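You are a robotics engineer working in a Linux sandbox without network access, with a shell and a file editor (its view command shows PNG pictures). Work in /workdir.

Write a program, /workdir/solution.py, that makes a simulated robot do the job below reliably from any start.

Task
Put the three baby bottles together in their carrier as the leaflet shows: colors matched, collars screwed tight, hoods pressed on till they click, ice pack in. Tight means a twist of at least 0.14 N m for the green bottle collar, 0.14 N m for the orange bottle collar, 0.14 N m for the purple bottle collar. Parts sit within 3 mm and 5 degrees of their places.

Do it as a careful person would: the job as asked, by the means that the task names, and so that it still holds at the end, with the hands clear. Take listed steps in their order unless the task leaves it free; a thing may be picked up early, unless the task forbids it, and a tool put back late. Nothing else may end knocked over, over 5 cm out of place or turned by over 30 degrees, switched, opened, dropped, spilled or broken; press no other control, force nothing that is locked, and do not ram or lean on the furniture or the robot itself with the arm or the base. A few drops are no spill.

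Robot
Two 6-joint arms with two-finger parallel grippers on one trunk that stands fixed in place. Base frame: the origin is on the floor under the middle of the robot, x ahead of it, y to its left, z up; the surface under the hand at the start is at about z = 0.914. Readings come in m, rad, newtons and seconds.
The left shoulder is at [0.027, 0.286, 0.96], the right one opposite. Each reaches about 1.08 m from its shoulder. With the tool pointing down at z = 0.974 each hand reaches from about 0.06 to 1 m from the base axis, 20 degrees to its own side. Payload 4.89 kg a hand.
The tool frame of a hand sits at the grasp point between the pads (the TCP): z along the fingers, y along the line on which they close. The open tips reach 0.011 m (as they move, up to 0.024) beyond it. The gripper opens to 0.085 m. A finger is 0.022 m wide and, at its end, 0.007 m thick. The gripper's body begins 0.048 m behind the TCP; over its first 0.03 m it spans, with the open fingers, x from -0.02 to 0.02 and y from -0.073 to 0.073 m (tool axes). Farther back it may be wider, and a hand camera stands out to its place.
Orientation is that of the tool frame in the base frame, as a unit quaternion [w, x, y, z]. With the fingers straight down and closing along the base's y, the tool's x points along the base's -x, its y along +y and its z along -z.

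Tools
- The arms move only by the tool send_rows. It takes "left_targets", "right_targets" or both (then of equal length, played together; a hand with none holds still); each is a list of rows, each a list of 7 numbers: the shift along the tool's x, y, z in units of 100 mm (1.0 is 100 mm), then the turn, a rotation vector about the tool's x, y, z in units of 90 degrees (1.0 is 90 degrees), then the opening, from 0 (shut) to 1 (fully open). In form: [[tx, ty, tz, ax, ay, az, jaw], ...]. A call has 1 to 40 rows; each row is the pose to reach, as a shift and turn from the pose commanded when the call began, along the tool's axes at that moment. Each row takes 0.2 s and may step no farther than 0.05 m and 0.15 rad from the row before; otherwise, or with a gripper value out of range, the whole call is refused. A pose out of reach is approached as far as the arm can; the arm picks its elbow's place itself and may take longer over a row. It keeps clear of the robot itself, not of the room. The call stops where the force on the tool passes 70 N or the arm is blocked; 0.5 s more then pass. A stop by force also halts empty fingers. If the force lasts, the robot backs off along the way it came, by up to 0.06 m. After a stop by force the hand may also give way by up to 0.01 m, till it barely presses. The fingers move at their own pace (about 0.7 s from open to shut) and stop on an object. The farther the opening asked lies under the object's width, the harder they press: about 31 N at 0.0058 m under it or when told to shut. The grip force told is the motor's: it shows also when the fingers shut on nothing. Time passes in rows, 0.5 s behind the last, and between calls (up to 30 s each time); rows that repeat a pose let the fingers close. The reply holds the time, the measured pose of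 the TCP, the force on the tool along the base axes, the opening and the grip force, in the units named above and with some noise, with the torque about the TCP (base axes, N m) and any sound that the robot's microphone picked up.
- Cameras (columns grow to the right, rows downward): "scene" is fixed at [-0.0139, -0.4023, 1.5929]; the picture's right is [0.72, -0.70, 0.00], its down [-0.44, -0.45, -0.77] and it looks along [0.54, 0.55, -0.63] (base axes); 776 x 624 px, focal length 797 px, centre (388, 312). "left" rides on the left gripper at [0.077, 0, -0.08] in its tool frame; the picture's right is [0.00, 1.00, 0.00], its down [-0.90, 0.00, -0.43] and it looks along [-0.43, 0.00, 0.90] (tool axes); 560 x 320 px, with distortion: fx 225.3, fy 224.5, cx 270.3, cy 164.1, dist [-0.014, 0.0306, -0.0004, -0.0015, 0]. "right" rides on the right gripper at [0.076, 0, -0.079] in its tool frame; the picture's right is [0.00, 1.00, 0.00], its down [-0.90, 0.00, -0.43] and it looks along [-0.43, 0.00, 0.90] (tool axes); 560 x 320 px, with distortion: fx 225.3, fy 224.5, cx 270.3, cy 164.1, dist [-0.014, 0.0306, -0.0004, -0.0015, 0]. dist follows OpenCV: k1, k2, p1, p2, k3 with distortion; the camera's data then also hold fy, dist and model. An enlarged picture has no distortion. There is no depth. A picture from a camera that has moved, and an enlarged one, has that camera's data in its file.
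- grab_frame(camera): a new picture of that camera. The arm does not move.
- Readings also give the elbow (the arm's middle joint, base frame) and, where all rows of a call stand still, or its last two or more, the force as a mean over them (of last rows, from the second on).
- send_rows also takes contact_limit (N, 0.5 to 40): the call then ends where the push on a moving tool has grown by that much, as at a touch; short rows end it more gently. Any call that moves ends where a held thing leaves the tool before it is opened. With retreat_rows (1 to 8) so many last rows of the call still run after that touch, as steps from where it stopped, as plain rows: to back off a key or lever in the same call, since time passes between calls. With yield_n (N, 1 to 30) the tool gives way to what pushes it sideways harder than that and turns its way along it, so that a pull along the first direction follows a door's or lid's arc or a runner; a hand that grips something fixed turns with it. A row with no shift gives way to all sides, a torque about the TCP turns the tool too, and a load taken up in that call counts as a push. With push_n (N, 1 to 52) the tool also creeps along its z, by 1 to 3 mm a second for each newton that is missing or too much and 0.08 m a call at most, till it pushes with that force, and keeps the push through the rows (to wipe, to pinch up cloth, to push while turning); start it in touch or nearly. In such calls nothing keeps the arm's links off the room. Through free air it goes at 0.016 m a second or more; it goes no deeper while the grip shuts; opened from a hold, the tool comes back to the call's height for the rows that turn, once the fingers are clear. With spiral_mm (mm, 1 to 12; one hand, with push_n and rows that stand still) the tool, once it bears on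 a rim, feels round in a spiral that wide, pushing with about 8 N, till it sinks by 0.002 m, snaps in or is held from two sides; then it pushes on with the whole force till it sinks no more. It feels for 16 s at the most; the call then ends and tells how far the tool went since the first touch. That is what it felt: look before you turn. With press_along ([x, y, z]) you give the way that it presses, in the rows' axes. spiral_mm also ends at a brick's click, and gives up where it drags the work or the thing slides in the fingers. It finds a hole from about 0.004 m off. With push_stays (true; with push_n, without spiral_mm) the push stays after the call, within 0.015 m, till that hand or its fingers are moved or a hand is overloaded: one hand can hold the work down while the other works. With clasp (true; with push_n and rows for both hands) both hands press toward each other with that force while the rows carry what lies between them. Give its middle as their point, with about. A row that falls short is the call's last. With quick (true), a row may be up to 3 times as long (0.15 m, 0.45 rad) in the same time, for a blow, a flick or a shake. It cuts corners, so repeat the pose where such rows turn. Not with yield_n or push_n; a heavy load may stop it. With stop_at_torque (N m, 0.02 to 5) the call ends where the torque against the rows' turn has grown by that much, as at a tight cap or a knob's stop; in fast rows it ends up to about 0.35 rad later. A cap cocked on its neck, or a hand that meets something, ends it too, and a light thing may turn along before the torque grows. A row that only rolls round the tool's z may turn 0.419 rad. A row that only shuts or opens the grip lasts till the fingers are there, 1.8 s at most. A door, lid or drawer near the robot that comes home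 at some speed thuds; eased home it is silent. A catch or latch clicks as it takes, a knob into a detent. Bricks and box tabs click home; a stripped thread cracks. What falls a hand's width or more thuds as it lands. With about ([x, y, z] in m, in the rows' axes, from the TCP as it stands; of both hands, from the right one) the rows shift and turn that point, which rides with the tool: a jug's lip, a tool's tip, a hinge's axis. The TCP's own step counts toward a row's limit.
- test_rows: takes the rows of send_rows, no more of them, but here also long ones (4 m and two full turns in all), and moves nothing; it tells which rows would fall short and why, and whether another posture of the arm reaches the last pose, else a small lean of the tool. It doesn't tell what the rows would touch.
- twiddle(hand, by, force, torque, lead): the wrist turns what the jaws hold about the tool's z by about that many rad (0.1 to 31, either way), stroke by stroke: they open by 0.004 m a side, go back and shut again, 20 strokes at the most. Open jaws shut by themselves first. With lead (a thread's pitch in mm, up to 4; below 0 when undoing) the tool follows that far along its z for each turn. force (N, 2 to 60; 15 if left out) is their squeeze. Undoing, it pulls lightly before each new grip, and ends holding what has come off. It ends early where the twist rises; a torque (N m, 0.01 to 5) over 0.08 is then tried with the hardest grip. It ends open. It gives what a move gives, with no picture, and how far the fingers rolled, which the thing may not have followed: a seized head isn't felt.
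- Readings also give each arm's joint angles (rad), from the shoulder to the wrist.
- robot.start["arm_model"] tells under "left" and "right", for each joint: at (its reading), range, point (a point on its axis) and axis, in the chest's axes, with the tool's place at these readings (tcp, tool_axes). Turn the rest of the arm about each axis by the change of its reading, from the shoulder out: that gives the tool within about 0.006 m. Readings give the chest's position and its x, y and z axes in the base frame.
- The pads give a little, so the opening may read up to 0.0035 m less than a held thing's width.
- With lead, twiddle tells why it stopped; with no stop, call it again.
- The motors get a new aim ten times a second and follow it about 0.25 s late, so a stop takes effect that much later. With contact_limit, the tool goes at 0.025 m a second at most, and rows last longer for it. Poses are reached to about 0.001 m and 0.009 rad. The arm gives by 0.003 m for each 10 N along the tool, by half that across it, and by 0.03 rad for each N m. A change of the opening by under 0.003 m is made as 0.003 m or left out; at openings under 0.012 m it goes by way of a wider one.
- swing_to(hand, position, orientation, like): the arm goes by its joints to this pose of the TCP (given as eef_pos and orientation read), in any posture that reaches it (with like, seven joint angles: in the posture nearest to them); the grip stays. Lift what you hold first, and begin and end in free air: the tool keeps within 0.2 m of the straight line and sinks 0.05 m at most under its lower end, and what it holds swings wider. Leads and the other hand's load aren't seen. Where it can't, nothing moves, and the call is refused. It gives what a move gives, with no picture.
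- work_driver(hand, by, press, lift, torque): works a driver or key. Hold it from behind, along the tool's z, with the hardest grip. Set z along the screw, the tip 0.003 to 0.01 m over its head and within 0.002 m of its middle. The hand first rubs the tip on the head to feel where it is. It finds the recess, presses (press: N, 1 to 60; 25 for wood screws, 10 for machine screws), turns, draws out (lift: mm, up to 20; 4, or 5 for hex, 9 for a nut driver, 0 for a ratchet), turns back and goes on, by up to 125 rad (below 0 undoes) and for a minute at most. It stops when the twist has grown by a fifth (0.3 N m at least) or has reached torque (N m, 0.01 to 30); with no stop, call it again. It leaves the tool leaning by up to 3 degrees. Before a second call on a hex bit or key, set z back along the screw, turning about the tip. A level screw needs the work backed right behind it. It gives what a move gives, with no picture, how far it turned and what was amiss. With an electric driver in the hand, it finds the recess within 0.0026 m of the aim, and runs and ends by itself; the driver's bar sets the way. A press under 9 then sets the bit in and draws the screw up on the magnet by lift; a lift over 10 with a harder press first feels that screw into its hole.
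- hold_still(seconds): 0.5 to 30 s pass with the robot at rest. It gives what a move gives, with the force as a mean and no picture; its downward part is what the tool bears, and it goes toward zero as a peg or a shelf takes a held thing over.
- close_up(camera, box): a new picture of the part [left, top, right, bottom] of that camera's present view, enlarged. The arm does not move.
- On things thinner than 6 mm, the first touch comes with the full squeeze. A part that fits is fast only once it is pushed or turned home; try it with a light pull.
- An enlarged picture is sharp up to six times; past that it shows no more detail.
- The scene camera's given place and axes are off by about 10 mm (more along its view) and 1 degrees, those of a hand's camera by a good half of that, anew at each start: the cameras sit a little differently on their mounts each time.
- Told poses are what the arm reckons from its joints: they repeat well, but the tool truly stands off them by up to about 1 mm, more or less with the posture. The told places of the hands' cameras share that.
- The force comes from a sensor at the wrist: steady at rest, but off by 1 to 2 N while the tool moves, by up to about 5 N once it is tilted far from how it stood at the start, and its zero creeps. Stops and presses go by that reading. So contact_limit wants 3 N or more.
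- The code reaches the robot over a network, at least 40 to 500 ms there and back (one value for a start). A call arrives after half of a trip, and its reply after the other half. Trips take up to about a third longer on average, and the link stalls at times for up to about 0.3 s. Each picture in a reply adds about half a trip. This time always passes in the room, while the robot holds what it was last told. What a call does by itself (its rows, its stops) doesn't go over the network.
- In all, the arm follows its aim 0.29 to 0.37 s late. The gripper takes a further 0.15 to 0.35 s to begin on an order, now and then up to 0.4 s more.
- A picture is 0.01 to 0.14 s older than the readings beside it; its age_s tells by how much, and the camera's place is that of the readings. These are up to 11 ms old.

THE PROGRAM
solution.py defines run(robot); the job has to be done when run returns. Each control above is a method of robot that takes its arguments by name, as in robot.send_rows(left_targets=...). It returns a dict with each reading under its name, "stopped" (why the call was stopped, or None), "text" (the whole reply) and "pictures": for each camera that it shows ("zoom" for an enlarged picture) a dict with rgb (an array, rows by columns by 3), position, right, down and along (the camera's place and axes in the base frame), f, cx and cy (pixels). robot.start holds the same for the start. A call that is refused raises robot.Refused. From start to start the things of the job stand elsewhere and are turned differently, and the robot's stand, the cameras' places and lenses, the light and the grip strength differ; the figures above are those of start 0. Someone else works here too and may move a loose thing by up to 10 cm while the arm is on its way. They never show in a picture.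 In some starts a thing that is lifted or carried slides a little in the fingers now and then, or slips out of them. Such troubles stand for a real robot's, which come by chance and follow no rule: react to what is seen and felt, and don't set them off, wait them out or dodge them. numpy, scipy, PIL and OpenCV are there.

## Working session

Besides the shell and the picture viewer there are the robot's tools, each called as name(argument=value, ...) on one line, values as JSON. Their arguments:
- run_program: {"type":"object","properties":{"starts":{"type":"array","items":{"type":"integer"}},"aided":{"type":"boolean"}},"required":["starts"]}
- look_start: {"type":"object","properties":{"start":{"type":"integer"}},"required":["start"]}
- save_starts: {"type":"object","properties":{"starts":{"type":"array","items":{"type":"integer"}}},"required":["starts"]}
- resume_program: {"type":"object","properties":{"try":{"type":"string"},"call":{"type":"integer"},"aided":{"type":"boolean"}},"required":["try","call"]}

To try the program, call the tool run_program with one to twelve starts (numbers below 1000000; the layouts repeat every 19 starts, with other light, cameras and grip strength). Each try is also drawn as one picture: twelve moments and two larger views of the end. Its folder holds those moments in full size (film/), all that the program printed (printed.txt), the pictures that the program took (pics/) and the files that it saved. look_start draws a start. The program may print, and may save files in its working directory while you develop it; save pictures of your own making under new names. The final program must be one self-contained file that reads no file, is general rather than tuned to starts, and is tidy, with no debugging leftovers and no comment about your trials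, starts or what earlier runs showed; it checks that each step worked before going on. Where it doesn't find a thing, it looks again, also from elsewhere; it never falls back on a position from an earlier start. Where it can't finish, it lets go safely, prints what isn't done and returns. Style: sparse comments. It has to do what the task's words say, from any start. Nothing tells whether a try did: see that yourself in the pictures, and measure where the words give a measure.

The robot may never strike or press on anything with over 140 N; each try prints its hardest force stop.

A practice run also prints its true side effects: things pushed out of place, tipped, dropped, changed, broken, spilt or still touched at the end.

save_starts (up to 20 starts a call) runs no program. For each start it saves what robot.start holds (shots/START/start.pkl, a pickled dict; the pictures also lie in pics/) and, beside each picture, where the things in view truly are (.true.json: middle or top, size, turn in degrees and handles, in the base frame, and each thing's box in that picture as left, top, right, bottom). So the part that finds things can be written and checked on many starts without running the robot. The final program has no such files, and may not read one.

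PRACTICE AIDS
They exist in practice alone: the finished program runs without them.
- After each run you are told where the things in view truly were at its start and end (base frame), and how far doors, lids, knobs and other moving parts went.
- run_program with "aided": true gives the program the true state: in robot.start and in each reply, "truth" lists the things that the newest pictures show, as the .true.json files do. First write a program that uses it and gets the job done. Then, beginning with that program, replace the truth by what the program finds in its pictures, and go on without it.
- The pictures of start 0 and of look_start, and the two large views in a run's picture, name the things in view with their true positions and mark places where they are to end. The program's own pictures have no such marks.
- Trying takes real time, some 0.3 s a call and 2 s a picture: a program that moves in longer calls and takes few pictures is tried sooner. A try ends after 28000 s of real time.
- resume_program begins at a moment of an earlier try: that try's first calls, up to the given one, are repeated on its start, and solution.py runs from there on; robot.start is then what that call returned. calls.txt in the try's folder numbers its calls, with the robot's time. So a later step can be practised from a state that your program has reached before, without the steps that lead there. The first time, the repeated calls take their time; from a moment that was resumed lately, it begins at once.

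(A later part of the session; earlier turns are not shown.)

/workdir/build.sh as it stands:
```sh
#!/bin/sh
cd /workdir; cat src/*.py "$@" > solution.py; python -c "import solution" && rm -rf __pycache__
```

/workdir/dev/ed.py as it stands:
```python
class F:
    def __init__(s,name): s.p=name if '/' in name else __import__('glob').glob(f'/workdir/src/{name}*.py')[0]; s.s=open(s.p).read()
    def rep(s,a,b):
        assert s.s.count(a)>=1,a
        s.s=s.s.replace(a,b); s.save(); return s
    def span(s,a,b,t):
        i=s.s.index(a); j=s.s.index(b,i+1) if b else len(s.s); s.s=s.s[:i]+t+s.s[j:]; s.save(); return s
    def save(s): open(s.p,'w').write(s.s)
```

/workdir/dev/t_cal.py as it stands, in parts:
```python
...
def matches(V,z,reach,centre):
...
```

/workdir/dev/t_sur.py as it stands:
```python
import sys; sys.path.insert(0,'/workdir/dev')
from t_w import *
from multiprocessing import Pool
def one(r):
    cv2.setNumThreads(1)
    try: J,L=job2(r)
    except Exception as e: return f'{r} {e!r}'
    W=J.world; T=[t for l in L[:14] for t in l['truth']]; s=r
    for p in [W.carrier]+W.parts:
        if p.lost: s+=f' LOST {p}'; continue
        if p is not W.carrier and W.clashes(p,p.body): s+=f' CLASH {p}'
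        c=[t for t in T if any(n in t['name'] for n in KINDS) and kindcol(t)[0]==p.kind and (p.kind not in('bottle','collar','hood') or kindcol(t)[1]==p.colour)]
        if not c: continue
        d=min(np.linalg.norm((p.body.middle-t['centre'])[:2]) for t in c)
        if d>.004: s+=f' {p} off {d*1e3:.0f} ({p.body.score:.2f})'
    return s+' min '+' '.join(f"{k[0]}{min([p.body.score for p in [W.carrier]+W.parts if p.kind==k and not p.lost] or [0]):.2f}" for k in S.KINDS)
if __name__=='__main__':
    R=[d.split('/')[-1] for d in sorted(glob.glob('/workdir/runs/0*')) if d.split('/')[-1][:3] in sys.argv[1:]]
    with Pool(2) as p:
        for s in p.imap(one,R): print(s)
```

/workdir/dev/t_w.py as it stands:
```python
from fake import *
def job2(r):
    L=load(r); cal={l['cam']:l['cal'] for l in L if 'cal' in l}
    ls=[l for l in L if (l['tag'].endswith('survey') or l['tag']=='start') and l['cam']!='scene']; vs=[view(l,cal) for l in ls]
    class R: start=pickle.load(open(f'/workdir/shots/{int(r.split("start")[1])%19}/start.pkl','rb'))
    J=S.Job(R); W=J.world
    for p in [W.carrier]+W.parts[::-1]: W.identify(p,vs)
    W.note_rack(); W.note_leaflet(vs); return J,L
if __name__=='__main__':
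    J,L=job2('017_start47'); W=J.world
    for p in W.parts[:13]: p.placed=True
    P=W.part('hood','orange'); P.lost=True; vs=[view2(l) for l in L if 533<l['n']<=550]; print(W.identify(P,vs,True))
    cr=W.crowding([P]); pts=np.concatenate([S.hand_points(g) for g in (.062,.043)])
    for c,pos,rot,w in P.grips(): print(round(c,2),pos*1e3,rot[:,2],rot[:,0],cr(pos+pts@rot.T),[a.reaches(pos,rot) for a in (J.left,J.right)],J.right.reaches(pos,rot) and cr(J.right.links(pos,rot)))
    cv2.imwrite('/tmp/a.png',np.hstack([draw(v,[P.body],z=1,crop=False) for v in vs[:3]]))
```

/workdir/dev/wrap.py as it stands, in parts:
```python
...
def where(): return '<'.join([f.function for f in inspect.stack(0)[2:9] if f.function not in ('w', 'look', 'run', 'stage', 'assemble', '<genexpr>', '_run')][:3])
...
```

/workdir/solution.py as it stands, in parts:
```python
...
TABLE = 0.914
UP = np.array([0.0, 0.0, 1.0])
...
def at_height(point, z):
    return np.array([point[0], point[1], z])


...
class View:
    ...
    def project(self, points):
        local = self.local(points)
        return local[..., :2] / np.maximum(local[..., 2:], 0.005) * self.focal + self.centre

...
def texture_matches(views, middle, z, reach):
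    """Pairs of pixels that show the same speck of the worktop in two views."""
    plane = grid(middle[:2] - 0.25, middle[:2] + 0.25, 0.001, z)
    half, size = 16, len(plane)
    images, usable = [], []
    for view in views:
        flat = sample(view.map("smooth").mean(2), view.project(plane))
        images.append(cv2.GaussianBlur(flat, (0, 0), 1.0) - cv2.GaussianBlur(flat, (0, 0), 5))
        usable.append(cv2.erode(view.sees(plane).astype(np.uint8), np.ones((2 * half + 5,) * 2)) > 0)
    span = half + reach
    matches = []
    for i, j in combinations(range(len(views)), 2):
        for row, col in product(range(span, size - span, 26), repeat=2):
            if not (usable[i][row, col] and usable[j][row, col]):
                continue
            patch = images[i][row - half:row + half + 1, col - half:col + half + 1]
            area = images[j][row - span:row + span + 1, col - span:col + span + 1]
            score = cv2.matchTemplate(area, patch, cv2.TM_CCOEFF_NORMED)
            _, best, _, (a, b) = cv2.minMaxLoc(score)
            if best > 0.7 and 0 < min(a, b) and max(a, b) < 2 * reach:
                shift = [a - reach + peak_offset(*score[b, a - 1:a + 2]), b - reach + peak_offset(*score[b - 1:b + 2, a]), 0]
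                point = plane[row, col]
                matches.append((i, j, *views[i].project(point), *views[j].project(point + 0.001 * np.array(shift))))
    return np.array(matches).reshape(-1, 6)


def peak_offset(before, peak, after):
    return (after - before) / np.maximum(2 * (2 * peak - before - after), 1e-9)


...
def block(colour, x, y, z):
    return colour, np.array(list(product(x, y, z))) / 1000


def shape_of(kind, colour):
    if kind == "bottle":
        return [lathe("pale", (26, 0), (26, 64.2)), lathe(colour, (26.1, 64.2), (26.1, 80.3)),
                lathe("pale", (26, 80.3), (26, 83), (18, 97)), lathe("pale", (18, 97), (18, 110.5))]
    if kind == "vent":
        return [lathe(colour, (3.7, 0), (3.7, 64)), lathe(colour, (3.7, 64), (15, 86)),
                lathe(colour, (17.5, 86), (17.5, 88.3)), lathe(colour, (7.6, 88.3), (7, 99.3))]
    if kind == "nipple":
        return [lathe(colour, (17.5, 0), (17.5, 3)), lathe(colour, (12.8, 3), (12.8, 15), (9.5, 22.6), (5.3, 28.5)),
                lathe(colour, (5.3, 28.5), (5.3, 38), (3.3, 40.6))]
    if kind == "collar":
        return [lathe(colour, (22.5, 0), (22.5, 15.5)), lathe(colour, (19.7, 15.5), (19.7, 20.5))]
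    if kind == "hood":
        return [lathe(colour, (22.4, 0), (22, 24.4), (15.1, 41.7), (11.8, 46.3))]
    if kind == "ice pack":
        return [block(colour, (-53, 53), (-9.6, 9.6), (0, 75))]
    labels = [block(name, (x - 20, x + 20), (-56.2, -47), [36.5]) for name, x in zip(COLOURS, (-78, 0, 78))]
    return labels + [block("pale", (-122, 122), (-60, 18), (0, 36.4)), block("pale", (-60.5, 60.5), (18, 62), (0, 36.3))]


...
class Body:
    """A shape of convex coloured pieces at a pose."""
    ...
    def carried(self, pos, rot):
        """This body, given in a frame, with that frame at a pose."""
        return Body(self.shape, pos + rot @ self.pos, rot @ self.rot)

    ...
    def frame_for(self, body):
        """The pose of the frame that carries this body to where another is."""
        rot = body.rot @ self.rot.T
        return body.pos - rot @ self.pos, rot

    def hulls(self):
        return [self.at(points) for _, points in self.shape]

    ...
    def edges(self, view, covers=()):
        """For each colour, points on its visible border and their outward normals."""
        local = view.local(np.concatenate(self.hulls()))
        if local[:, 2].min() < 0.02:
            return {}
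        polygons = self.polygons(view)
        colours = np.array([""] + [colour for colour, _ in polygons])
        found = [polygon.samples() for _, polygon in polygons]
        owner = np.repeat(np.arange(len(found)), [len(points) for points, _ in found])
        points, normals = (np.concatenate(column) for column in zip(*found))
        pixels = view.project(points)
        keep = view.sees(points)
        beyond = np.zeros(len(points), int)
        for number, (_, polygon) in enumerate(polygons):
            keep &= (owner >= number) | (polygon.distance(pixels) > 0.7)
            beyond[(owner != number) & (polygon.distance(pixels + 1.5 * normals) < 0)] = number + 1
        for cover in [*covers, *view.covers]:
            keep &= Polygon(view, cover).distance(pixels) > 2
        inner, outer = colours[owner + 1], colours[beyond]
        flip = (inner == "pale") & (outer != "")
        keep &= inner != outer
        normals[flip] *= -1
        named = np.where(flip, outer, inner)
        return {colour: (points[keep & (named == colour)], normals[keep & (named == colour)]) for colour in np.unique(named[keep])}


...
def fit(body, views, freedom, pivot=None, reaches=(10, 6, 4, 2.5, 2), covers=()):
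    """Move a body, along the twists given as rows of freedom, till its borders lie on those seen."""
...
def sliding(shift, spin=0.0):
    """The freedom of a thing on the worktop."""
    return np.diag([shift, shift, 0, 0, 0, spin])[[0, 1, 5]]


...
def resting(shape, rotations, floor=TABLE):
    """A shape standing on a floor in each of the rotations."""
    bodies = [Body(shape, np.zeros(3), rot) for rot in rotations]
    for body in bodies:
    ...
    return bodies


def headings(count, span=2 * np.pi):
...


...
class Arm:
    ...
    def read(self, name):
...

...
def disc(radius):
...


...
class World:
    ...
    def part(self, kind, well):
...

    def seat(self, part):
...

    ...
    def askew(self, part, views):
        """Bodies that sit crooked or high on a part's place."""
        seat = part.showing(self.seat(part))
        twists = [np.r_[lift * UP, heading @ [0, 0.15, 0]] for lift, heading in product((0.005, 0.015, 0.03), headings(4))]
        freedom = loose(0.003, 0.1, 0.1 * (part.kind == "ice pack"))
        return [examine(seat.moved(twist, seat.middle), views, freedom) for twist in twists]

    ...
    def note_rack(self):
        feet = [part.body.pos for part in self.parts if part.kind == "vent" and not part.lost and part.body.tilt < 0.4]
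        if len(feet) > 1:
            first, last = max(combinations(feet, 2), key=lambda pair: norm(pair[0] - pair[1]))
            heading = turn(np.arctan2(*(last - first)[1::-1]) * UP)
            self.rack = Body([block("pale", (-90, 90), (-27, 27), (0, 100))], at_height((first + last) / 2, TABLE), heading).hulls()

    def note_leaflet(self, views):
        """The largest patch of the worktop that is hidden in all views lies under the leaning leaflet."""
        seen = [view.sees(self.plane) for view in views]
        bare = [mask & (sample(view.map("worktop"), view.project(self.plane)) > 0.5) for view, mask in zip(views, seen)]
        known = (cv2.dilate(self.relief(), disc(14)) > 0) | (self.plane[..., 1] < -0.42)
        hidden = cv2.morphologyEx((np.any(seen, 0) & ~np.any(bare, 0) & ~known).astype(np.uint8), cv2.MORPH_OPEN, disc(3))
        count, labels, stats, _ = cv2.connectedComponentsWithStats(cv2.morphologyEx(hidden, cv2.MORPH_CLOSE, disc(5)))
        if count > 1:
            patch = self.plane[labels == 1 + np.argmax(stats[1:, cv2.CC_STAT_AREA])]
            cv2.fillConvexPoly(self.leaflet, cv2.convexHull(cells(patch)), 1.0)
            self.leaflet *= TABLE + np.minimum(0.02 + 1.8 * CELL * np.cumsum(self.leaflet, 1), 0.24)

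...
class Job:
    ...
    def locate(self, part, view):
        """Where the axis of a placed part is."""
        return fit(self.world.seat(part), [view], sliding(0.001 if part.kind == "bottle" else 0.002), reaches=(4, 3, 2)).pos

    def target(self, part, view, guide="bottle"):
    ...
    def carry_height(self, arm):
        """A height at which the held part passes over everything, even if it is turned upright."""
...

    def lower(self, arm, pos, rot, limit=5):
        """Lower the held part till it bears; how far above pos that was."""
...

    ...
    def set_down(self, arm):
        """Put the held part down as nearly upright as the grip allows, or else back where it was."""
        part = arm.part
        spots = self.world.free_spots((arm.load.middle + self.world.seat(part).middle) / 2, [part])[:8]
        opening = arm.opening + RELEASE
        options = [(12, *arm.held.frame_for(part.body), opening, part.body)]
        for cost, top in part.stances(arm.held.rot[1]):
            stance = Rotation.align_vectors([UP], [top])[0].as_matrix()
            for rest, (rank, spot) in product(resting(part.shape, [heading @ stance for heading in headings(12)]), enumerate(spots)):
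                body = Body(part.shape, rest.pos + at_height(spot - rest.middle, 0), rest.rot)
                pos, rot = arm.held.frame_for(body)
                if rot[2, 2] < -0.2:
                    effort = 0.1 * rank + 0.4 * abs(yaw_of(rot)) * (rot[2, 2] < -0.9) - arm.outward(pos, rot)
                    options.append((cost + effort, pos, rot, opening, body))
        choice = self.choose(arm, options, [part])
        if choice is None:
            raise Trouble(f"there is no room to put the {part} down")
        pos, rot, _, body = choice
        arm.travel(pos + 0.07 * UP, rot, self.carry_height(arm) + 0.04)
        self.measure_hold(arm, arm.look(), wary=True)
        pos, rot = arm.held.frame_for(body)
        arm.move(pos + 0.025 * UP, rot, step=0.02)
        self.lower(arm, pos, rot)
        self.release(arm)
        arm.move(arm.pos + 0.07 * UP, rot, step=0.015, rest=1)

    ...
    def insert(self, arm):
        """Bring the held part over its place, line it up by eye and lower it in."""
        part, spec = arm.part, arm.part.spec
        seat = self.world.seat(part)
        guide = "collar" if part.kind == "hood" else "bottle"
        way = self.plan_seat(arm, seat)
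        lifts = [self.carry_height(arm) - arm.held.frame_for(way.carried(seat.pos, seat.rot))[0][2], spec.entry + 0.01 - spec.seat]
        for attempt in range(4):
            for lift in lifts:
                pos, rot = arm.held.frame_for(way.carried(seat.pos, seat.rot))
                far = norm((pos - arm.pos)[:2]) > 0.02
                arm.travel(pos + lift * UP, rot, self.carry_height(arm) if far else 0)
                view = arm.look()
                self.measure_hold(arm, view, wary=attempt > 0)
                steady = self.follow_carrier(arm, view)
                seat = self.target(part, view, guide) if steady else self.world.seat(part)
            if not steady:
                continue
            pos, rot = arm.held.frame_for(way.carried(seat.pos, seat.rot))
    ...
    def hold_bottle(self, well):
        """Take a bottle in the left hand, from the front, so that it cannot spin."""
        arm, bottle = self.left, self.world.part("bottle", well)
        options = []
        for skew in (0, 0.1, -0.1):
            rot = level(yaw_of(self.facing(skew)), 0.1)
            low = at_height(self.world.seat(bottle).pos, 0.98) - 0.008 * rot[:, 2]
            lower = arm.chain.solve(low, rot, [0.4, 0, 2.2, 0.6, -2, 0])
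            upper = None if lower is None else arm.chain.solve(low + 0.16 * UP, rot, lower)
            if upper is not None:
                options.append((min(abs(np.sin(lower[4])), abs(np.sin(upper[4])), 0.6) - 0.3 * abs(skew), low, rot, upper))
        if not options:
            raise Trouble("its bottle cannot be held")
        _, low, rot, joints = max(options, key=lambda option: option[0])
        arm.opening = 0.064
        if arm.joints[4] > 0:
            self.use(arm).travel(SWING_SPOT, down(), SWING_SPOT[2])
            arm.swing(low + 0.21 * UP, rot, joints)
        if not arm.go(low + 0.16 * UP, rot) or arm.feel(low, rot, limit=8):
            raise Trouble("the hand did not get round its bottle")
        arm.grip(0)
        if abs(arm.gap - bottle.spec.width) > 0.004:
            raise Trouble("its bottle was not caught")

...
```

```bash
cd /workdir && python - <<'E'
import sys; sys.path.insert(0,'dev')
from ed import F
F('b1').rep('''                shift = [a - reach + peak_offset(*score[b, a - 1:a + 2]), b - reach + peak_offset(*score[b - 1:b + 2, a]), 0]
                point = plane[row, col]
                matches.append((i, j, *views[i].project(point), *views[j].project(point + 0.001 * np.array(shift))))
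''','''                peak = np.array([a + peak_offset(*score[b, a - 1:a + 2]), b + peak_offset(*score[b - 1:b + 2, a])])
                point, shift = plane[row, col], at_height(0.001 * (peak - reach), 0)
                matches.append((i, j, *views[i].project(point), *views[j].project(point + shift)))
''')
b=F('b2')
b.rep('''    return labels + [block("pale", (-122, 122), (-60, 18), (0, 36.4)), block("pale", (-60.5, 60.5), (18, 62), (0, 36.3))]
''','''    wells, pocket = block("pale", (-122, 122), (-60, 18), (0, 36.4)), block("pale", (-60.5, 60.5), (18, 62), (0, 36.3))
    return labels + [wells, pocket]
''')
b.rep('''        named = np.where(flip, outer, inner)
        return {colour: (points[keep & (named == colour)], normals[keep & (named == colour)]) for colour in np.unique(named[keep])}
''','''        named, points, normals = np.where(flip, outer, inner)[keep], points[keep], normals[keep]
        return {colour: (points[named == colour], normals[named == colour]) for colour in np.unique(named)}
''')
d=F('d_')
d.rep('''        twists = [np.r_[lift * UP, heading @ [0, 0.15, 0]] for lift, heading in product((0.005, 0.015, 0.03), headings(4))]
''','''        twists = [np.r_[lift * UP, heading @ [0, 0.15, 0]] for lift in (0.005, 0.015, 0.03) for heading in headings(4)]
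''')
d.rep('''            self.rack = Body([block("pale", (-90, 90), (-27, 27), (0, 100))], at_height((first + last) / 2, TABLE), heading).hulls()
''','''            shape = [block("pale", (-90, 90), (-27, 27), (0, 100))]
            self.rack = Body(shape, at_height((first + last) / 2, TABLE), heading).hulls()
''')
d.rep('''        hidden = cv2.morphologyEx((np.any(seen, 0) & ~np.any(bare, 0) & ~known).astype(np.uint8), cv2.MORPH_OPEN, disc(3))
        count, labels, stats, _ = cv2.connectedComponentsWithStats(cv2.morphologyEx(hidden, cv2.MORPH_CLOSE, disc(5)))
''','''        hidden = (np.any(seen, 0) & ~np.any(bare, 0) & ~known).astype(np.uint8)
        hidden = cv2.morphologyEx(cv2.morphologyEx(hidden, cv2.MORPH_OPEN, disc(3)), cv2.MORPH_CLOSE, disc(5))
        count, labels, stats, _ = cv2.connectedComponentsWithStats(hidden)
''')
e=F('e_')
e.rep('''        return fit(self.world.seat(part), [view], sliding(0.001 if part.kind == "bottle" else 0.002), reaches=(4, 3, 2)).pos
''','''        play = 0.001 if part.kind == "bottle" else 0.002
        return fit(self.world.seat(part), [view], sliding(play), reaches=(4, 3, 2)).pos
''')
e.rep('''            for rest, (rank, spot) in product(resting(part.shape, [heading @ stance for heading in headings(12)]), enumerate(spots)):
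''','''            rests = resting(part.shape, [heading @ stance for heading in headings(12)])
            for rest, (rank, spot) in product(rests, enumerate(spots)):
''')
e.rep('''        lifts = [self.carry_height(arm) - arm.held.frame_for(way.carried(seat.pos, seat.rot))[0][2], spec.entry + 0.01 - spec.seat]
        for attempt in range(4):
            for lift in lifts:
                pos, rot = arm.held.frame_for(way.carried(seat.pos, seat.rot))
''','''
        def pose_at(seat):
            return arm.held.frame_for(way.carried(seat.pos, seat.rot))

        lifts = self.carry_height(arm) - pose_at(seat)[0][2], spec.entry + 0.01 - spec.seat
        for attempt in range(4):
            for lift in lifts:
                pos, rot = pose_at(seat)
''')
e.rep('''            pos, rot = arm.held.frame_for(way.carried(seat.pos, seat.rot))
            over =''','''            pos, rot = pose_at(seat)
            over =''')
e.rep('''                options.append((min(abs(np.sin(lower[4])), abs(np.sin(upper[4])), 0.6) - 0.3 * abs(skew), low, rot, upper))
''','''                wrist_bend = min(abs(np.sin(lower[4])), abs(np.sin(upper[4])), 0.6)
                options.append((wrist_bend - 0.3 * abs(skew), low, rot, upper))
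''')
E
./build.sh; awk 'length>120{print length": "$0}' solution.py | cut -c1-175
python - <<'E'
import ast,re,collections
s=open('/workdir/solution.py').read(); t=ast.parse(s)
names=collections.Counter(re.findall(r'\w+',s))
for n in ast.walk(t):
    if isinstance(n,(ast.FunctionDef,ast.ClassDef)) and names[n.name]<2: print('unused def',n.name)
    if isinstance(n,ast.Name) and isinstance(n.ctx,ast.Store) and names[n.id]<2: print('unused name',n.id)
    if isinstance(n,ast.Attribute) and isinstance(n.ctx,ast.Store) and names[n.attr]<2: print('unused attr',n.attr)
    if isinstance(n,ast.FunctionDef):
        src=ast.get_source_segment(s,n); c=collections.Counter(re.findall(r'\w+',src))
        for a in n.args.args:
            if c[a.arg]<2 and a.arg!='self': print('unused arg',n.name,a.arg)
        for m in ast.walk(n):
            if isinstance(m,ast.Name) and isinstance(m.ctx,ast.Store) and c[m.id]<2 and m.id!='_': print('unused local',n.name,m.id)
E
./build.sh dev/wrap.py; timeout 500 python dev/t_sur.py 022 2>&1 | tail -12 | cut -c1-200
```

```text
unused def run
unused def __post_init__
unused def __str__
022_start74 min b0.51 v0.91 n0.83 c0.81 h0.88 i0.87 c0.72
022_start80 min b0.48 v0.90 n0.80 c0.83 h0.90 i0.91 c0.72
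022_start81 min b0.52 v0.86 n0.74 c0.85 h0.86 i0.82 c0.67
022_start82 min b0.44 v0.89 n0.82 c0.84 h0.89 i0.85 c0.69
022_start83 min b0.48 v0.89 n0.80 c0.85 h0.91 i0.86 c0.71
022_start84 min b0.57 v0.90 n0.82 c0.84 h0.90 i0.81 c0.77
022_start85 min b0.41 v0.86 n0.82 c0.85 h0.89 i0.81 c0.76
022_start86 min b0.49 v0.90 n0.78 c0.84 h0.91 i0.81 c0.77
```

run_program(starts=[82,74,80,71,66,47,38,12,5,87,88,89], aided=true)

```text
start 82: the program ran to its end; ended at 1586 s after 798 calls; force stops 0; side effects: tb bottle purple on the floor; picture: runs/023_start82/film.png
truly, at the start (base frame, m): bottle carrier middle [0.584, 0.177, 0.932], turned -76.0 degrees; green travel bottle middle [0.546, 0.423, 0.969], turned -75.0 degrees; vent tube middle [0.559, 0.516, 0.977], turned -89.0 degrees; bottle nipple middle [0.473, -0.036, 0.934], turned -84.0 degrees; orange travel bottle middle [0.647, 0.382, 0.969], turned -108.0 degrees; vent tube middle [0.614, 0.517, 0.977], turned -89.0 degrees; bottle nipple middle [0.532, -0.004, 0.934], turned -98.0 degrees; purple travel bottle middle [0.44, 0.356, 0.969], turned -114.0 degrees; vent tube middle [0.669, 0.518, 0.977], turned -89.0 degrees; bottle nipple middle [0.626, -0.006, 0.934], turned -86.0 degrees; ice pack middle [0.363, 0.394, 0.951], turned -93.0 degrees; green bottle collar middle [0.601, -0.074, 0.924], turned -69.0 degrees; green bottle hood middle [0.515, -0.157, 0.937], turned -95.0 degrees; orange bottle collar middle [0.376, -0.047, 0.924], turned -80.0 degrees; orange bottle hood middle [0.682, -0.116, 0.937], turned -125.0 degrees; purple bottle collar middle [0.444, -0.096, 0.924], turned -87.0 degrees
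truly, at the end (base frame, m): bottle carrier middle [0.584, 0.177, 0.932], turned -76.0 degrees; green travel bottle middle [0.548, 0.248, 0.975], turned -61.0 degrees; vent tube middle [0.559, 0.516, 0.977], turned -89.0 degrees; bottle nipple middle [0.473, -0.036, 0.934], turned -84.0 degrees; orange travel bottle middle [0.566, 0.173, 0.975], turned -147.0 degrees; vent tube middle [0.566, 0.173, 0.994], turned -84.0 degrees; purple travel bottle middle [0.335, 0.341, 0.026], turned -87.0 degrees; vent tube middle [0.669, 0.518, 0.977], turned -89.0 degrees; bottle nipple middle [0.626, -0.006, 0.934], turned -86.0 degrees; ice pack middle [0.627, 0.188, 0.957], turned 104.0 degrees; green bottle collar middle [0.601, -0.074, 0.924], turned -69.0 degrees; green bottle hood middle [0.515, -0.157, 0.937], turned -95.0 degrees; orange bottle collar middle [0.566, 0.173, 1.03], turned -112.0 degrees; orange bottle hood middle [0.566, 0.173, 1.058], turned -115.0 degrees; purple bottle collar middle [0.444, -0.096, 0.924], turned -87.0 degrees; purple bottle hood middle [0.368, -0.13, 0.937], turned -116.0 degrees
purple bottle: stopped in row 6 (left hand): the held thing left the tool; the commanded pose is now the measured one
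purple bottle: stopped in row 8 (left hand): the held thing left the tool; the commanded pose is now the measured one
green vent: the hand fell short
green vent: the hand fell short
green vent: the hand fell short
green vent: the hand fell short
green vent: the hand fell short
green vent: the hand fell short
green vent: the hand fell short
orange vent: the hand fell short
orange vent: the hand fell short
orange vent: the hand fell short
orange vent: the hand fell short
orange vent: the hand fell short
orange vent: the hand fell short
orange vent: the hand fell short
green vent: the hand fell short
green vent: the hand fell short
green vent: the hand fell short
green vent: the hand fell short
green vent: the hand fell short
green vent: the hand fell short
green vent: the hand fell short
orange vent: the hand fell short
orange vent: the hand fell short
Not done: purple bottle (the purple bottle could not be gripped)
Not done: green vent (it could not be put in its place)
Not done: purple vent (not reached)
Not done: green nipple (not reached)
Not done: purple nipple (not reached)
Not done: green collar (not reached)
Not done: purple collar (not reached)
Not done: green hood (not reached)
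Not done: purple hood (not reached)
real 1573 cpu 61 sim 1585.9 calls 798

start 74: the program ran to its end; ended at 1104 s after 673 calls; force stops 0; side effects: none; picture: runs/023_start74/film.png
truly, at the start (base frame, m): bottle carrier middle [0.472, 0.175, 0.932], turned -78.0 degrees; green travel bottle middle [0.52, 0.366, 0.969], turned -71.0 degrees; vent tube middle [0.5, 0.498, 0.977], turned -89.0 degrees; bottle nipple middle [0.434, -0.01, 0.934], turned -73.0 degrees; orange travel bottle middle [0.642, 0.311, 0.969], turned -74.0 degrees; vent tube middle [0.555, 0.499, 0.977], turned -89.0 degrees; bottle nipple middle [0.539, -0.023, 0.934], turned -103.0 degrees; purple travel bottle middle [0.428, 0.358, 0.969], turned -90.0 degrees; vent tube middle [0.61, 0.501, 0.977], turned -89.0 degrees; bottle nipple middle [0.613, -0.004, 0.934], turned -89.0 degrees; ice pack middle [0.369, 0.496, 0.951], turned -97.0 degrees; green bottle collar middle [0.603, -0.084, 0.924], turned -101.0 degrees; green bottle hood middle [0.519, -0.157, 0.937], turned -97.0 degrees; orange bottle collar middle [0.439, -0.113, 0.924], turned -85.0 degrees; orange bottle hood middle [0.728, -0.088, 0.937], turned -117.0 degrees; purple bottle collar middle [0.512, -0.092, 0.924], turned -84.0 degrees
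truly, at the end (base frame, m): bottle carrier middle [0.472, 0.175, 0.932], turned -78.0 degrees; green travel bottle middle [0.441, 0.247, 0.975], turned -71.0 degrees; vent tube middle [0.471, 0.094, 0.994], turned -99.0 degrees; orange travel bottle middle [0.455, 0.172, 0.975], turned -123.0 degrees; vent tube middle [0.455, 0.172, 0.994], turned -92.0 degrees; purple travel bottle middle [0.471, 0.094, 0.975], turned -140.0 degrees; vent tube middle [0.441, 0.247, 0.994], turned -93.0 degrees; ice pack middle [0.517, 0.185, 0.957], turned -78.0 degrees; green bottle collar middle [0.441, 0.247, 1.03], turned -91.0 degrees; green bottle hood middle [0.441, 0.247, 1.058], turned -86.0 degrees; orange bottle collar middle [0.455, 0.172, 1.03], turned -6.0 degrees; orange bottle hood middle [0.455, 0.172, 1.058], turned -105.0 degrees; purple bottle collar middle [0.471, 0.094, 1.03], turned -19.0 degrees; purple bottle hood middle [0.471, 0.094, 1.058], turned -131.0 degrees; vent drying stand middle [0.555, 0.499, 0.963], turned -89.0 degrees
orange collar: stopped in row 8 (right hand): the held thing left the tool; the commanded pose is now the measured one
real 1568 cpu 28 sim 1103.9 calls 673

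start 80: the program ran to its end; ended at 1178 s after 685 calls; force stops 0; side effects: none; picture: runs/023_start80/film.png
truly, at the start (base frame, m): bottle carrier middle [0.523, 0.18, 0.932], turned -83.0 degrees; green travel bottle middle [0.547, 0.383, 0.969], turned -110.0 degrees; vent tube middle [0.493, 0.495, 0.977], turned -56.0 degrees; bottle nipple middle [0.439, -0.037, 0.934], turned -68.0 degrees; orange travel bottle middle [0.725, 0.369, 0.969], turned -90.0 degrees; vent tube middle [0.539, 0.526, 0.977], turned -56.0 degrees; bottle nipple middle [0.513, 0.01, 0.934], turned -93.0 degrees; purple travel bottle middle [0.393, 0.305, 0.969], turned -103.0 degrees; vent tube middle [0.584, 0.557, 0.977], turned -56.0 degrees; bottle nipple middle [0.626, -0.021, 0.934], turned -93.0 degrees; ice pack middle [0.375, 0.548, 0.951], turned -87.0 degrees; green bottle collar middle [0.673, -0.089, 0.924], turned -90.0 degrees; green bottle hood middle [0.512, -0.197, 0.937], turned -107.0 degrees; orange bottle collar middle [0.348, -0.016, 0.924], turned -65.0 degrees; orange bottle hood middle [0.696, -0.194, 0.937], turned -121.0 degrees; purple bottle collar middle [0.582, -0.081, 0.924], turned -81.0 degrees
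truly, at the end (base frame, m): bottle carrier middle [0.523, 0.18, 0.932], turned -83.0 degrees; green travel bottle middle [0.497, 0.255, 0.975], turned -104.0 degrees; vent tube middle [0.517, 0.1, 0.994], turned -52.0 degrees; orange travel bottle middle [0.507, 0.178, 0.975], turned -152.0 degrees; vent tube middle [0.507, 0.177, 0.994], turned -73.0 degrees; purple travel bottle middle [0.517, 0.1, 0.975], turned -148.0 degrees; ice pack middle [0.569, 0.185, 0.957], turned -84.0 degrees; green bottle collar middle [0.497, 0.255, 1.03], turned -82.0 degrees; green bottle hood middle [0.497, 0.255, 1.058], turned -99.0 degrees; orange bottle collar middle [0.507, 0.178, 1.03], turned -72.0 degrees; orange bottle hood middle [0.507, 0.178, 1.058], turned -159.0 degrees; purple bottle collar middle [0.517, 0.1, 1.03], turned -69.0 degrees; purple bottle hood middle [0.517, 0.1, 1.058], turned -72.0 degrees; vent drying stand middle [0.539, 0.526, 0.963], turned -56.0 degrees
orange hood: stopped in row 6 (right hand): the held thing left the tool; the commanded pose is now the measured one
real 1735 cpu 27 sim 1178.3 calls 685

start 71: the program ran to its end; ended at 1104 s after 648 calls; force stops 0; side effects: none; picture: runs/023_start71/film.png
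truly, at the start (base frame, m): bottle carrier middle [0.537, 0.2, 0.932], turned -74.0 degrees; green travel bottle middle [0.535, 0.398, 0.969], turned -76.0 degrees; vent tube middle [0.593, 0.512, 0.977], turned -75.0 degrees; bottle nipple middle [0.342, 0.076, 0.934], turned -117.0 degrees; orange travel bottle middle [0.678, 0.394, 0.969], turned -65.0 degrees; vent tube middle [0.646, 0.526, 0.977], turned -75.0 degrees; bottle nipple middle [0.419, 0.008, 0.934], turned -83.0 degrees; purple travel bottle middle [0.447, 0.407, 0.969], turned -118.0 degrees; vent tube middle [0.7, 0.541, 0.977], turned -75.0 degrees; bottle nipple middle [0.619, -0.026, 0.934], turned -96.0 degrees; ice pack middle [0.376, 0.401, 0.951], turned -88.0 degrees; green bottle collar middle [0.644, -0.101, 0.924], turned -68.0 degrees; green bottle hood middle [0.511, -0.161, 0.937], turned -86.0 degrees; orange bottle collar middle [0.354, -0.006, 0.924], turned -113.0 degrees; orange bottle hood middle [0.668, -0.187, 0.937], turned -114.0 degrees; purple bottle collar middle [0.486, -0.078, 0.924], turned -81.0 degrees
truly, at the end (base frame, m): bottle carrier middle [0.537, 0.2, 0.932], turned -74.0 degrees; green travel bottle middle [0.5, 0.272, 0.975], turned -75.0 degrees; vent tube middle [0.543, 0.121, 0.994], turned -76.0 degrees; orange travel bottle middle [0.522, 0.197, 0.975], turned -107.0 degrees; vent tube middle [0.522, 0.196, 0.994], turned -73.0 degrees; purple travel bottle middle [0.543, 0.122, 0.975], turned -165.0 degrees; ice pack middle [0.581, 0.214, 0.957], turned -74.0 degrees; green bottle collar middle [0.5, 0.272, 1.03], turned -42.0 degrees; green bottle hood middle [0.5, 0.272, 1.058], turned -65.0 degrees; orange bottle collar middle [0.522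, 0.197, 1.03], turned -98.0 degrees; orange bottle hood middle [0.522, 0.197, 1.058], turned -143.0 degrees; purple bottle collar middle [0.543, 0.122, 1.03], turned -42.0 degrees; purple bottle hood middle [0.543, 0.122, 1.058], turned -70.0 degrees
real 1556 cpu 27 sim 1103.8 calls 648

start 66: the program ran to its end; ended at 1211 s after 682 calls; force stops 0; side effects: none; picture: runs/023_start66/film.png
truly, at the start (base frame, m): bottle carrier middle [0.536, 0.18, 0.932], turned -111.0 degrees; green travel bottle middle [0.516, 0.411, 0.969], turned -89.0 degrees; vent tube middle [0.623, 0.545, 0.977], turned -121.0 degrees; bottle nipple middle [0.342, 0.101, 0.934], turned -105.0 degrees; orange travel bottle middle [0.586, 0.378, 0.969], turned -95.0 degrees; vent tube middle [0.67, 0.517, 0.977], turned -121.0 degrees; bottle nipple middle [0.448, -0.043, 0.934], turned -102.0 degrees; purple travel bottle middle [0.372, 0.252, 0.969], turned -54.0 degrees; vent tube middle [0.718, 0.488, 0.977], turned -121.0 degrees; bottle nipple middle [0.578, -0.013, 0.934], turned -75.0 degrees; ice pack middle [0.517, 0.531, 0.951], turned -89.0 degrees; green bottle collar middle [0.629, -0.084, 0.924], turned -102.0 degrees; green bottle hood middle [0.528, -0.161, 0.937], turned -91.0 degrees; orange bottle collar middle [0.377, -0.018, 0.924], turned -107.0 degrees; orange bottle hood middle [0.638, -0.2, 0.937], turned -96.0 degrees; purple bottle collar middle [0.511, -0.09, 0.924], turned -75.0 degrees
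truly, at the end (base frame, m): bottle carrier middle [0.537, 0.177, 0.932], turned -110.0 degrees; green travel bottle middle [0.548, 0.256, 0.975], turned -127.0 degrees; vent tube middle [0.521, 0.183, 0.994], turned -145.0 degrees; orange travel bottle middle [0.522, 0.183, 0.975], turned -164.0 degrees; vent tube middle [0.549, 0.256, 0.994], turned -165.0 degrees; purple travel bottle middle [0.494, 0.11, 0.975], turned -125.0 degrees; vent tube middle [0.495, 0.11, 0.994], turned -158.0 degrees; ice pack middle [0.579, 0.161, 0.957], turned -110.0 degrees; green bottle collar middle [0.548, 0.256, 1.03], turned -130.0 degrees; green bottle hood middle [0.548, 0.256, 1.058], turned -112.0 degrees; orange bottle collar middle [0.522, 0.183, 1.03], turned -119.0 degrees; orange bottle hood middle [0.522, 0.183, 1.058], turned -72.0 degrees; purple bottle collar middle [0.494, 0.11, 1.03], turned -63.0 degrees; purple bottle hood middle [0.494, 0.11, 1.058], turned -86.0 degrees
real 1763 cpu 30 sim 1211.1 calls 682

start 47: the program ran to its end; ended at 1446 s after 847 calls; force stops 0; side effects: none; picture: runs/023_start47/film.png
truly, at the start (base frame, m): bottle carrier middle [0.536, 0.18, 0.932], turned -111.0 degrees; green travel bottle middle [0.516, 0.411, 0.969], turned -89.0 degrees; vent tube middle [0.623, 0.545, 0.977], turned -121.0 degrees; bottle nipple middle [0.342, 0.101, 0.934], turned -105.0 degrees; orange travel bottle middle [0.586, 0.378, 0.969], turned -95.0 degrees; vent tube middle [0.67, 0.517, 0.977], turned -121.0 degrees; bottle nipple middle [0.448, -0.043, 0.934], turned -102.0 degrees; purple travel bottle middle [0.372, 0.252, 0.969], turned -54.0 degrees; vent tube middle [0.718, 0.488, 0.977],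 turned -121.0 degrees; bottle nipple middle [0.578, -0.013, 0.934], turned -75.0 degrees; ice pack middle [0.517, 0.531, 0.951], turned -89.0 degrees; green bottle collar middle [0.629, -0.084, 0.924], turned -102.0 degrees; green bottle hood middle [0.528, -0.161, 0.937], turned -91.0 degrees; orange bottle collar middle [0.377, -0.018, 0.924], turned -107.0 degrees; orange bottle hood middle [0.638, -0.2, 0.937], turned -96.0 degrees; purple bottle collar middle [0.511, -0.09, 0.924], turned -75.0 degrees
truly, at the end (base frame, m): bottle carrier middle [0.536, 0.18, 0.932], turned -111.0 degrees; green travel bottle middle [0.549, 0.26, 0.975], turned -126.0 degrees; vent tube middle [0.521, 0.186, 0.994], turned -158.0 degrees; orange travel bottle middle [0.522, 0.186, 0.975], turned -81.0 degrees; vent tube middle [0.548, 0.261, 0.994], turned -158.0 degrees; purple travel bottle middle [0.492, 0.112, 0.975], turned -28.0 degrees; vent tube middle [0.492, 0.112, 0.994], turned -147.0 degrees; ice pack middle [0.579, 0.164, 0.957], turned -111.0 degrees; green bottle collar middle [0.549, 0.26, 1.03], turned -139.0 degrees; green bottle hood middle [0.549, 0.26, 1.058], turned -112.0 degrees; orange bottle collar middle [0.522, 0.186, 1.03], turned -128.0 degrees; orange bottle hood middle [0.522, 0.186, 1.058], turned -117.0 degrees; purple bottle collar middle [0.492, 0.112, 1.03], turned -49.0 degrees; purple bottle hood middle [0.492, 0.112, 1.058], turned -87.0 degrees
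purple bottle: stopped in row 6 (left hand): the held thing left the tool; the commanded pose is now the measured one
purple bottle: stopped in row 5 (left hand): the held thing left the tool; the commanded pose is now the measured one
real 2201 cpu 38 sim 1445.7 calls 847

start 38: the program ran to its end; ended at 1418 s after 775 calls; force stops 0; side effects: none; picture: runs/023_start38/film.png
truly, at the start (base frame, m): bottle carrier middle [0.525, 0.189, 0.932], turned -65.0 degrees; green travel bottle middle [0.539, 0.429, 0.969], turned -109.0 degrees; vent tube middle [0.471, 0.545, 0.977], turned -92.0 degrees; bottle nipple middle [0.431, -0.004, 0.934], turned -91.0 degrees; orange travel bottle middle [0.624, 0.418, 0.969], turned -95.0 degrees; vent tube middle [0.525, 0.543, 0.977], turned -92.0 degrees; bottle nipple middle [0.523, -0.008, 0.934], turned -101.0 degrees; purple travel bottle middle [0.361, 0.391, 0.969], turned -80.0 degrees; vent tube middle [0.58, 0.541, 0.977], turned -92.0 degrees; bottle nipple middle [0.612, 0.008, 0.934], turned -77.0 degrees; ice pack middle [0.399, 0.537, 0.951], turned -93.0 degrees; green bottle collar middle [0.597, -0.07, 0.924], turned -92.0 degrees; green bottle hood middle [0.515, -0.175, 0.937], turned -84.0 degrees; orange bottle collar middle [0.349, -0.026, 0.924], turned -94.0 degrees; orange bottle hood middle [0.67, -0.16, 0.937], turned -113.0 degrees; purple bottle collar middle [0.42, -0.09, 0.924], turned -123.0 degrees
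truly, at the end (base frame, m): bottle carrier middle [0.525, 0.188, 0.932], turned -65.0 degrees; green travel bottle middle [0.475, 0.251, 0.975], turned -89.0 degrees; vent tube middle [0.543, 0.112, 0.994], turned -80.0 degrees; orange travel bottle middle [0.509, 0.181, 0.975], turned -31.0 degrees; vent tube middle [0.509, 0.182, 0.994], turned -71.0 degrees; purple travel bottle middle [0.544, 0.112, 0.975], turned -110.0 degrees; ice pack middle [0.565, 0.207, 0.957], turned -64.0 degrees; green bottle collar middle [0.475, 0.251, 1.03], turned -61.0 degrees; green bottle hood middle [0.475, 0.251, 1.058], turned -57.0 degrees; orange bottle collar middle [0.509, 0.181, 1.03], turned -65.0 degrees; orange bottle hood middle [0.509, 0.181, 1.058], turned -140.0 degrees; purple bottle collar middle [0.544, 0.112, 1.03], turned -101.0 degrees; purple bottle hood middle [0.544, 0.112, 1.058], turned -31.0 degrees; vent drying stand middle [0.526, 0.542, 0.963], turned -93.0 degrees
orange hood: stopped in row 8 (right hand): the held thing left the tool; the commanded pose is now the measured one
real 1999 cpu 34 sim 1417.9 calls 775

start 12: the program ran to its end; ended at 1458 s after 819 calls; force stops 0; side effects: none; picture: runs/023_start12/film.png
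truly, at the start (base frame, m): bottle carrier middle [0.567, 0.202, 0.932], turned -80.0 degrees; green travel bottle middle [0.537, 0.398, 0.969], turned -90.0 degrees; vent tube middle [0.509, 0.486, 0.977], turned -92.0 degrees; bottle nipple middle [0.406, -0.005, 0.934], turned -54.0 degrees; orange travel bottle middle [0.698, 0.385, 0.969], turned -102.0 degrees; vent tube middle [0.564, 0.484, 0.977], turned -92.0 degrees; bottle nipple middle [0.542, -0.001, 0.934], turned -88.0 degrees; purple travel bottle middle [0.43, 0.313, 0.969], turned -105.0 degrees; vent tube middle [0.619, 0.482, 0.977], turned -92.0 degrees; bottle nipple middle [0.597, 0.008, 0.934], turned -85.0 degrees; ice pack middle [0.405, 0.544, 0.951], turned -78.0 degrees; green bottle collar middle [0.627, -0.118, 0.924], turned -102.0 degrees; green bottle hood middle [0.538, -0.179, 0.937], turned -113.0 degrees; orange bottle collar middle [0.34, -0.054, 0.924], turned -100.0 degrees; orange bottle hood middle [0.65, -0.206, 0.937], turned -83.0 degrees; purple bottle collar middle [0.556, -0.081, 0.924], turned -87.0 degrees
truly, at the end (base frame, m): bottle carrier middle [0.567, 0.202, 0.932], turned -80.0 degrees; green travel bottle middle [0.538, 0.275, 0.975], turned -27.0 degrees; vent tube middle [0.549, 0.198, 0.994], turned -98.0 degrees; orange travel bottle middle [0.549, 0.198, 0.975], turned -65.0 degrees; vent tube middle [0.563, 0.121, 0.994], turned -107.0 degrees; purple travel bottle middle [0.564, 0.122, 0.975], turned -151.0 degrees; ice pack middle [0.612, 0.21, 0.957], turned -80.0 degrees; green bottle collar middle [0.538, 0.275, 1.03], turned -95.0 degrees; green bottle hood middle [0.538, 0.275, 1.058], turned -100.0 degrees; orange bottle collar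 middle [0.549, 0.198, 1.03], turned -105.0 degrees; orange bottle hood middle [0.549, 0.198, 1.058], turned -72.0 degrees; purple bottle collar middle [0.564, 0.122, 1.03], turned -76.0 degrees; purple bottle hood middle [0.564, 0.122, 1.058], turned -20.0 degrees; vent drying stand middle [0.564, 0.484, 0.963], turned -92.0 degrees
purple hood: stopped in row 5 (right hand): the held thing left the tool; the commanded pose is now the measured one
purple hood: stopped in row 8 (right hand): the held thing left the tool; the commanded pose is now the measured one
real 2025 cpu 37 sim 1457.8 calls 819

start 5: the program ran to its end; ended at 1220 s after 751 calls; force stops 0; side effects: none; picture: runs/023_start5/film.png
truly, at the start (base frame, m): bottle carrier middle [0.529, 0.182, 0.932], turned -73.0 degrees; green travel bottle middle [0.513, 0.374, 0.969], turned -80.0 degrees; vent tube middle [0.534, 0.489, 0.977], turned -56.0 degrees; bottle nipple middle [0.461, 0.002, 0.934], turned -87.0 degrees; orange travel bottle middle [0.666, 0.319, 0.969], turned -88.0 degrees; vent tube middle [0.579, 0.52, 0.977], turned -56.0 degrees; bottle nipple middle [0.523, -0.007, 0.934], turned -106.0 degrees; purple travel bottle middle [0.391, 0.394, 0.969], turned -127.0 degrees; vent tube middle [0.625, 0.551, 0.977], turned -56.0 degrees; bottle nipple middle [0.666, -0.002, 0.934], turned -115.0 degrees; ice pack middle [0.399, 0.565, 0.951], turned -74.0 degrees; green bottle collar middle [0.623, -0.088, 0.924], turned -87.0 degrees; green bottle hood middle [0.522, -0.177, 0.937], turned -111.0 degrees; orange bottle collar middle [0.358, -0.008, 0.924], turned -104.0 degrees; orange bottle hood middle [0.662, -0.189, 0.937], turned -95.0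 degrees; purple bottle collar middle [0.543, -0.099, 0.924], turned -69.0 degrees
truly, at the end (base frame, m): bottle carrier middle [0.53, 0.182, 0.932], turned -73.0 degrees; green travel bottle middle [0.491, 0.252, 0.975], turned -74.0 degrees; vent tube middle [0.537, 0.103, 0.994], turned -45.0 degrees; orange travel bottle middle [0.513, 0.178, 0.975], turned -39.0 degrees; vent tube middle [0.512, 0.178, 0.994], turned -52.0 degrees; purple travel bottle middle [0.536, 0.103, 0.975], turned -167.0 degrees; ice pack middle [0.573, 0.195, 0.957], turned -73.0 degrees; green bottle collar middle [0.491, 0.252, 1.03], turned -74.0 degrees; green bottle hood middle [0.491, 0.252, 1.058], turned -93.0 degrees; orange bottle collar middle [0.513, 0.178, 1.03], turned -60.0 degrees; orange bottle hood middle [0.513, 0.178, 1.058], turned -77.0 degrees; purple bottle collar middle [0.536, 0.103, 1.03], turned 60.0 degrees; purple bottle hood middle [0.536, 0.103, 1.058], turned -95.0 degrees; vent drying stand middle [0.579, 0.52, 0.963], turned -56.0 degrees
purple collar: stopped in row 5 (right hand): the held thing left the tool; the commanded pose is now the measured one
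real 1773 cpu 29 sim 1219.7 calls 751

start 87: the program ran to its end; ended at 1389 s after 660 calls; force stops 0; side effects: none; picture: runs/023_start87/film.png
truly, at the start (base frame, m): bottle carrier middle [0.488, 0.202, 0.932], turned -94.0 degrees; green travel bottle middle [0.647, 0.297, 0.969], turned -109.0 degrees; vent tube middle [0.49, 0.495, 0.977], turned -78.0 degrees; bottle nipple middle [0.397, 0.006, 0.934], turned -98.0 degrees; orange travel bottle middle [0.624, 0.374, 0.969], turned -89.0 degrees; vent tube middle [0.543, 0.506, 0.977], turned -78.0 degrees; bottle nipple middle [0.534, 0.001, 0.934], turned -126.0 degrees; purple travel bottle middle [0.4, 0.422, 0.969], turned -100.0 degrees; vent tube middle [0.597, 0.517, 0.977], turned -78.0 degrees; bottle nipple middle [0.636, 0.002, 0.934], turned -111.0 degrees; ice pack middle [0.405, 0.56, 0.951], turned -83.0 degrees; green bottle collar middle [0.636, -0.113, 0.924], turned -69.0 degrees; green bottle hood middle [0.545, -0.224, 0.937], turned -93.0 degrees; orange bottle collar middle [0.435, -0.092, 0.924], turned -97.0 degrees; orange bottle hood middle [0.649, -0.205, 0.937], turned -126.0 degrees; purple bottle collar middle [0.531, -0.119, 0.924], turned -77.0 degrees
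truly, at the end (base frame, m): bottle carrier middle [0.488, 0.202, 0.932], turned -94.0 degrees; green travel bottle middle [0.478, 0.28, 0.975], turned -93.0 degrees; vent tube middle [0.472, 0.202, 0.994], turned -89.0 degrees; orange travel bottle middle [0.472, 0.202, 0.975], turned -54.0 degrees; purple travel bottle middle [0.465, 0.125, 0.975], turned -73.0 degrees; vent tube middle [0.464, 0.124, 0.994], turned -98.0 degrees; ice pack middle [0.533, 0.199, 0.957], turned -95.0 degrees; green bottle collar middle [0.478, 0.28, 1.03], turned -75.0 degrees; green bottle hood middle [0.478, 0.28, 1.058], turned -98.0 degrees; orange bottle collar middle [0.472, 0.202, 1.03], turned -99.0 degrees; orange bottle hood middle [0.472, 0.202, 1.058], turned -130.0 degrees; vent drying stand middle [0.543, 0.506, 0.963], turned -78.0 degrees
real 1934 cpu 27 sim 1388.6 calls 660

start 88: the program ran to its end; ended at 1087 s after 668 calls; force stops 0; side effects: none; picture: runs/023_start88/film.png
truly, at the start (base frame, m): bottle carrier middle [0.567, 0.202, 0.932], turned -80.0 degrees; green travel bottle middle [0.537, 0.398, 0.969], turned -90.0 degrees; vent tube middle [0.509, 0.486, 0.977], turned -92.0 degrees; bottle nipple middle [0.406, -0.005, 0.934], turned -54.0 degrees; orange travel bottle middle [0.698, 0.385, 0.969], turned -102.0 degrees; vent tube middle [0.564, 0.484, 0.977], turned -92.0 degrees; bottle nipple middle [0.542, -0.001, 0.934], turned -88.0 degrees; purple travel bottle middle [0.43, 0.313, 0.969], turned -105.0 degrees; vent tube middle [0.619, 0.482, 0.977], turned -92.0 degrees; bottle nipple middle [0.597, 0.008, 0.934], turned -85.0 degrees; ice pack middle [0.405, 0.544, 0.951], turned -78.0 degrees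; green bottle collar middle [0.627, -0.118, 0.924], turned -102.0 degrees; green bottle hood middle [0.538, -0.179, 0.937], turned -113.0 degrees; orange bottle collar middle [0.34, -0.054, 0.924], turned -100.0 degrees; orange bottle hood middle [0.65, -0.206, 0.937], turned -83.0 degrees; purple bottle collar middle [0.556, -0.081, 0.924], turned -87.0 degrees
truly, at the end (base frame, m): bottle carrier middle [0.568, 0.198, 0.932], turned -81.0 degrees; green travel bottle middle [0.539, 0.273, 0.975], turned -33.0 degrees; vent tube middle [0.563, 0.119, 0.994], turned -98.0 degrees; orange travel bottle middle [0.55, 0.197, 0.975], turned -158.0 degrees; vent tube middle [0.55, 0.197, 0.994], turned -101.0 degrees; purple travel bottle middle [0.563, 0.12, 0.975], turned -156.0 degrees; ice pack middle [0.612, 0.206, 0.957], turned -81.0 degrees; green bottle collar middle [0.539, 0.273, 1.03], turned -99.0 degrees; green bottle hood middle [0.539, 0.273, 1.058], turned -103.0 degrees; orange bottle collar middle [0.55, 0.197, 1.03], turned -100.0 degrees; orange bottle hood middle [0.55, 0.197, 1.058], turned -74.0 degrees; purple bottle collar middle [0.563, 0.12, 1.03], turned -86.0 degrees; purple bottle hood middle [0.563, 0.12, 1.058], turned -103.0 degrees; vent drying stand middle [0.564, 0.484, 0.963], turned -92.0 degrees
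real 1651 cpu 29 sim 1087.5 calls 668

start 89: the program ran to its end; ended at 1449 s after 696 calls; force stops 0; side effects: none; picture: runs/023_start89/film.png
truly, at the start (base frame, m): bottle carrier middle [0.56, 0.172, 0.932], turned -105.0 degrees; green travel bottle middle [0.418, 0.312, 0.969], turned -90.0 degrees; vent tube middle [0.504, 0.491, 0.977], turned -84.0 degrees; bottle nipple middle [0.428, -0.022, 0.934], turned -78.0 degrees; orange travel bottle middle [0.601, 0.384, 0.969], turned -79.0 degrees; vent tube middle [0.558, 0.496, 0.977], turned -84.0 degrees; bottle nipple middle [0.543, -0.059, 0.934], turned -99.0 degrees; purple travel bottle middle [0.477, 0.39, 0.969], turned -114.0 degrees; vent tube middle [0.613, 0.502, 0.977], turned -84.0 degrees; bottle nipple middle [0.568, -0.002, 0.934], turned -81.0 degrees; ice pack middle [0.365, 0.517, 0.951], turned -98.0 degrees; green bottle collar middle [0.697, -0.015, 0.924], turned -118.0 degrees; green bottle hood middle [0.521, -0.209, 0.937], turned -111.0 degrees; orange bottle collar middle [0.34, 0.025, 0.924], turned -101.0 degrees; orange bottle hood middle [0.714, -0.171, 0.937], turned -69.0 degrees; purple bottle collar middle [0.476, -0.09, 0.924], turned -125.0 degrees
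truly, at the end (base frame, m): bottle carrier middle [0.557, 0.169, 0.932], turned -105.0 degrees; green travel bottle middle [0.559, 0.249, 0.975], turned -121.0 degrees; vent tube middle [0.521, 0.098, 0.994], turned -116.0 degrees; orange travel bottle middle [0.541, 0.173, 0.975], turned -59.0 degrees; vent tube middle [0.541, 0.173, 0.994], turned -109.0 degrees; purple travel bottle middle [0.521, 0.098, 0.975], turned -92.0 degrees; ice pack middle [0.601, 0.158, 0.957], turned -105.0 degrees; green bottle hood middle [0.559, 0.249, 1.058], turned -126.0 degrees; orange bottle collar middle [0.541, 0.173, 1.03], turned -122.0 degrees; orange bottle hood middle [0.541, 0.173, 1.058], turned -85.0 degrees; purple bottle collar middle [0.521, 0.098, 1.03], turned -144.0 degrees; purple bottle hood middle [0.521, 0.098, 1.058], turned -99.0 degrees; vent drying stand middle [0.558, 0.497, 0.963], turned -84.0 degrees
green nipple: stopped in row 8 (left hand): the held thing left the tool; the commanded pose is now the measured one
real 2093 cpu 30 sim 1448.9 calls 696
```

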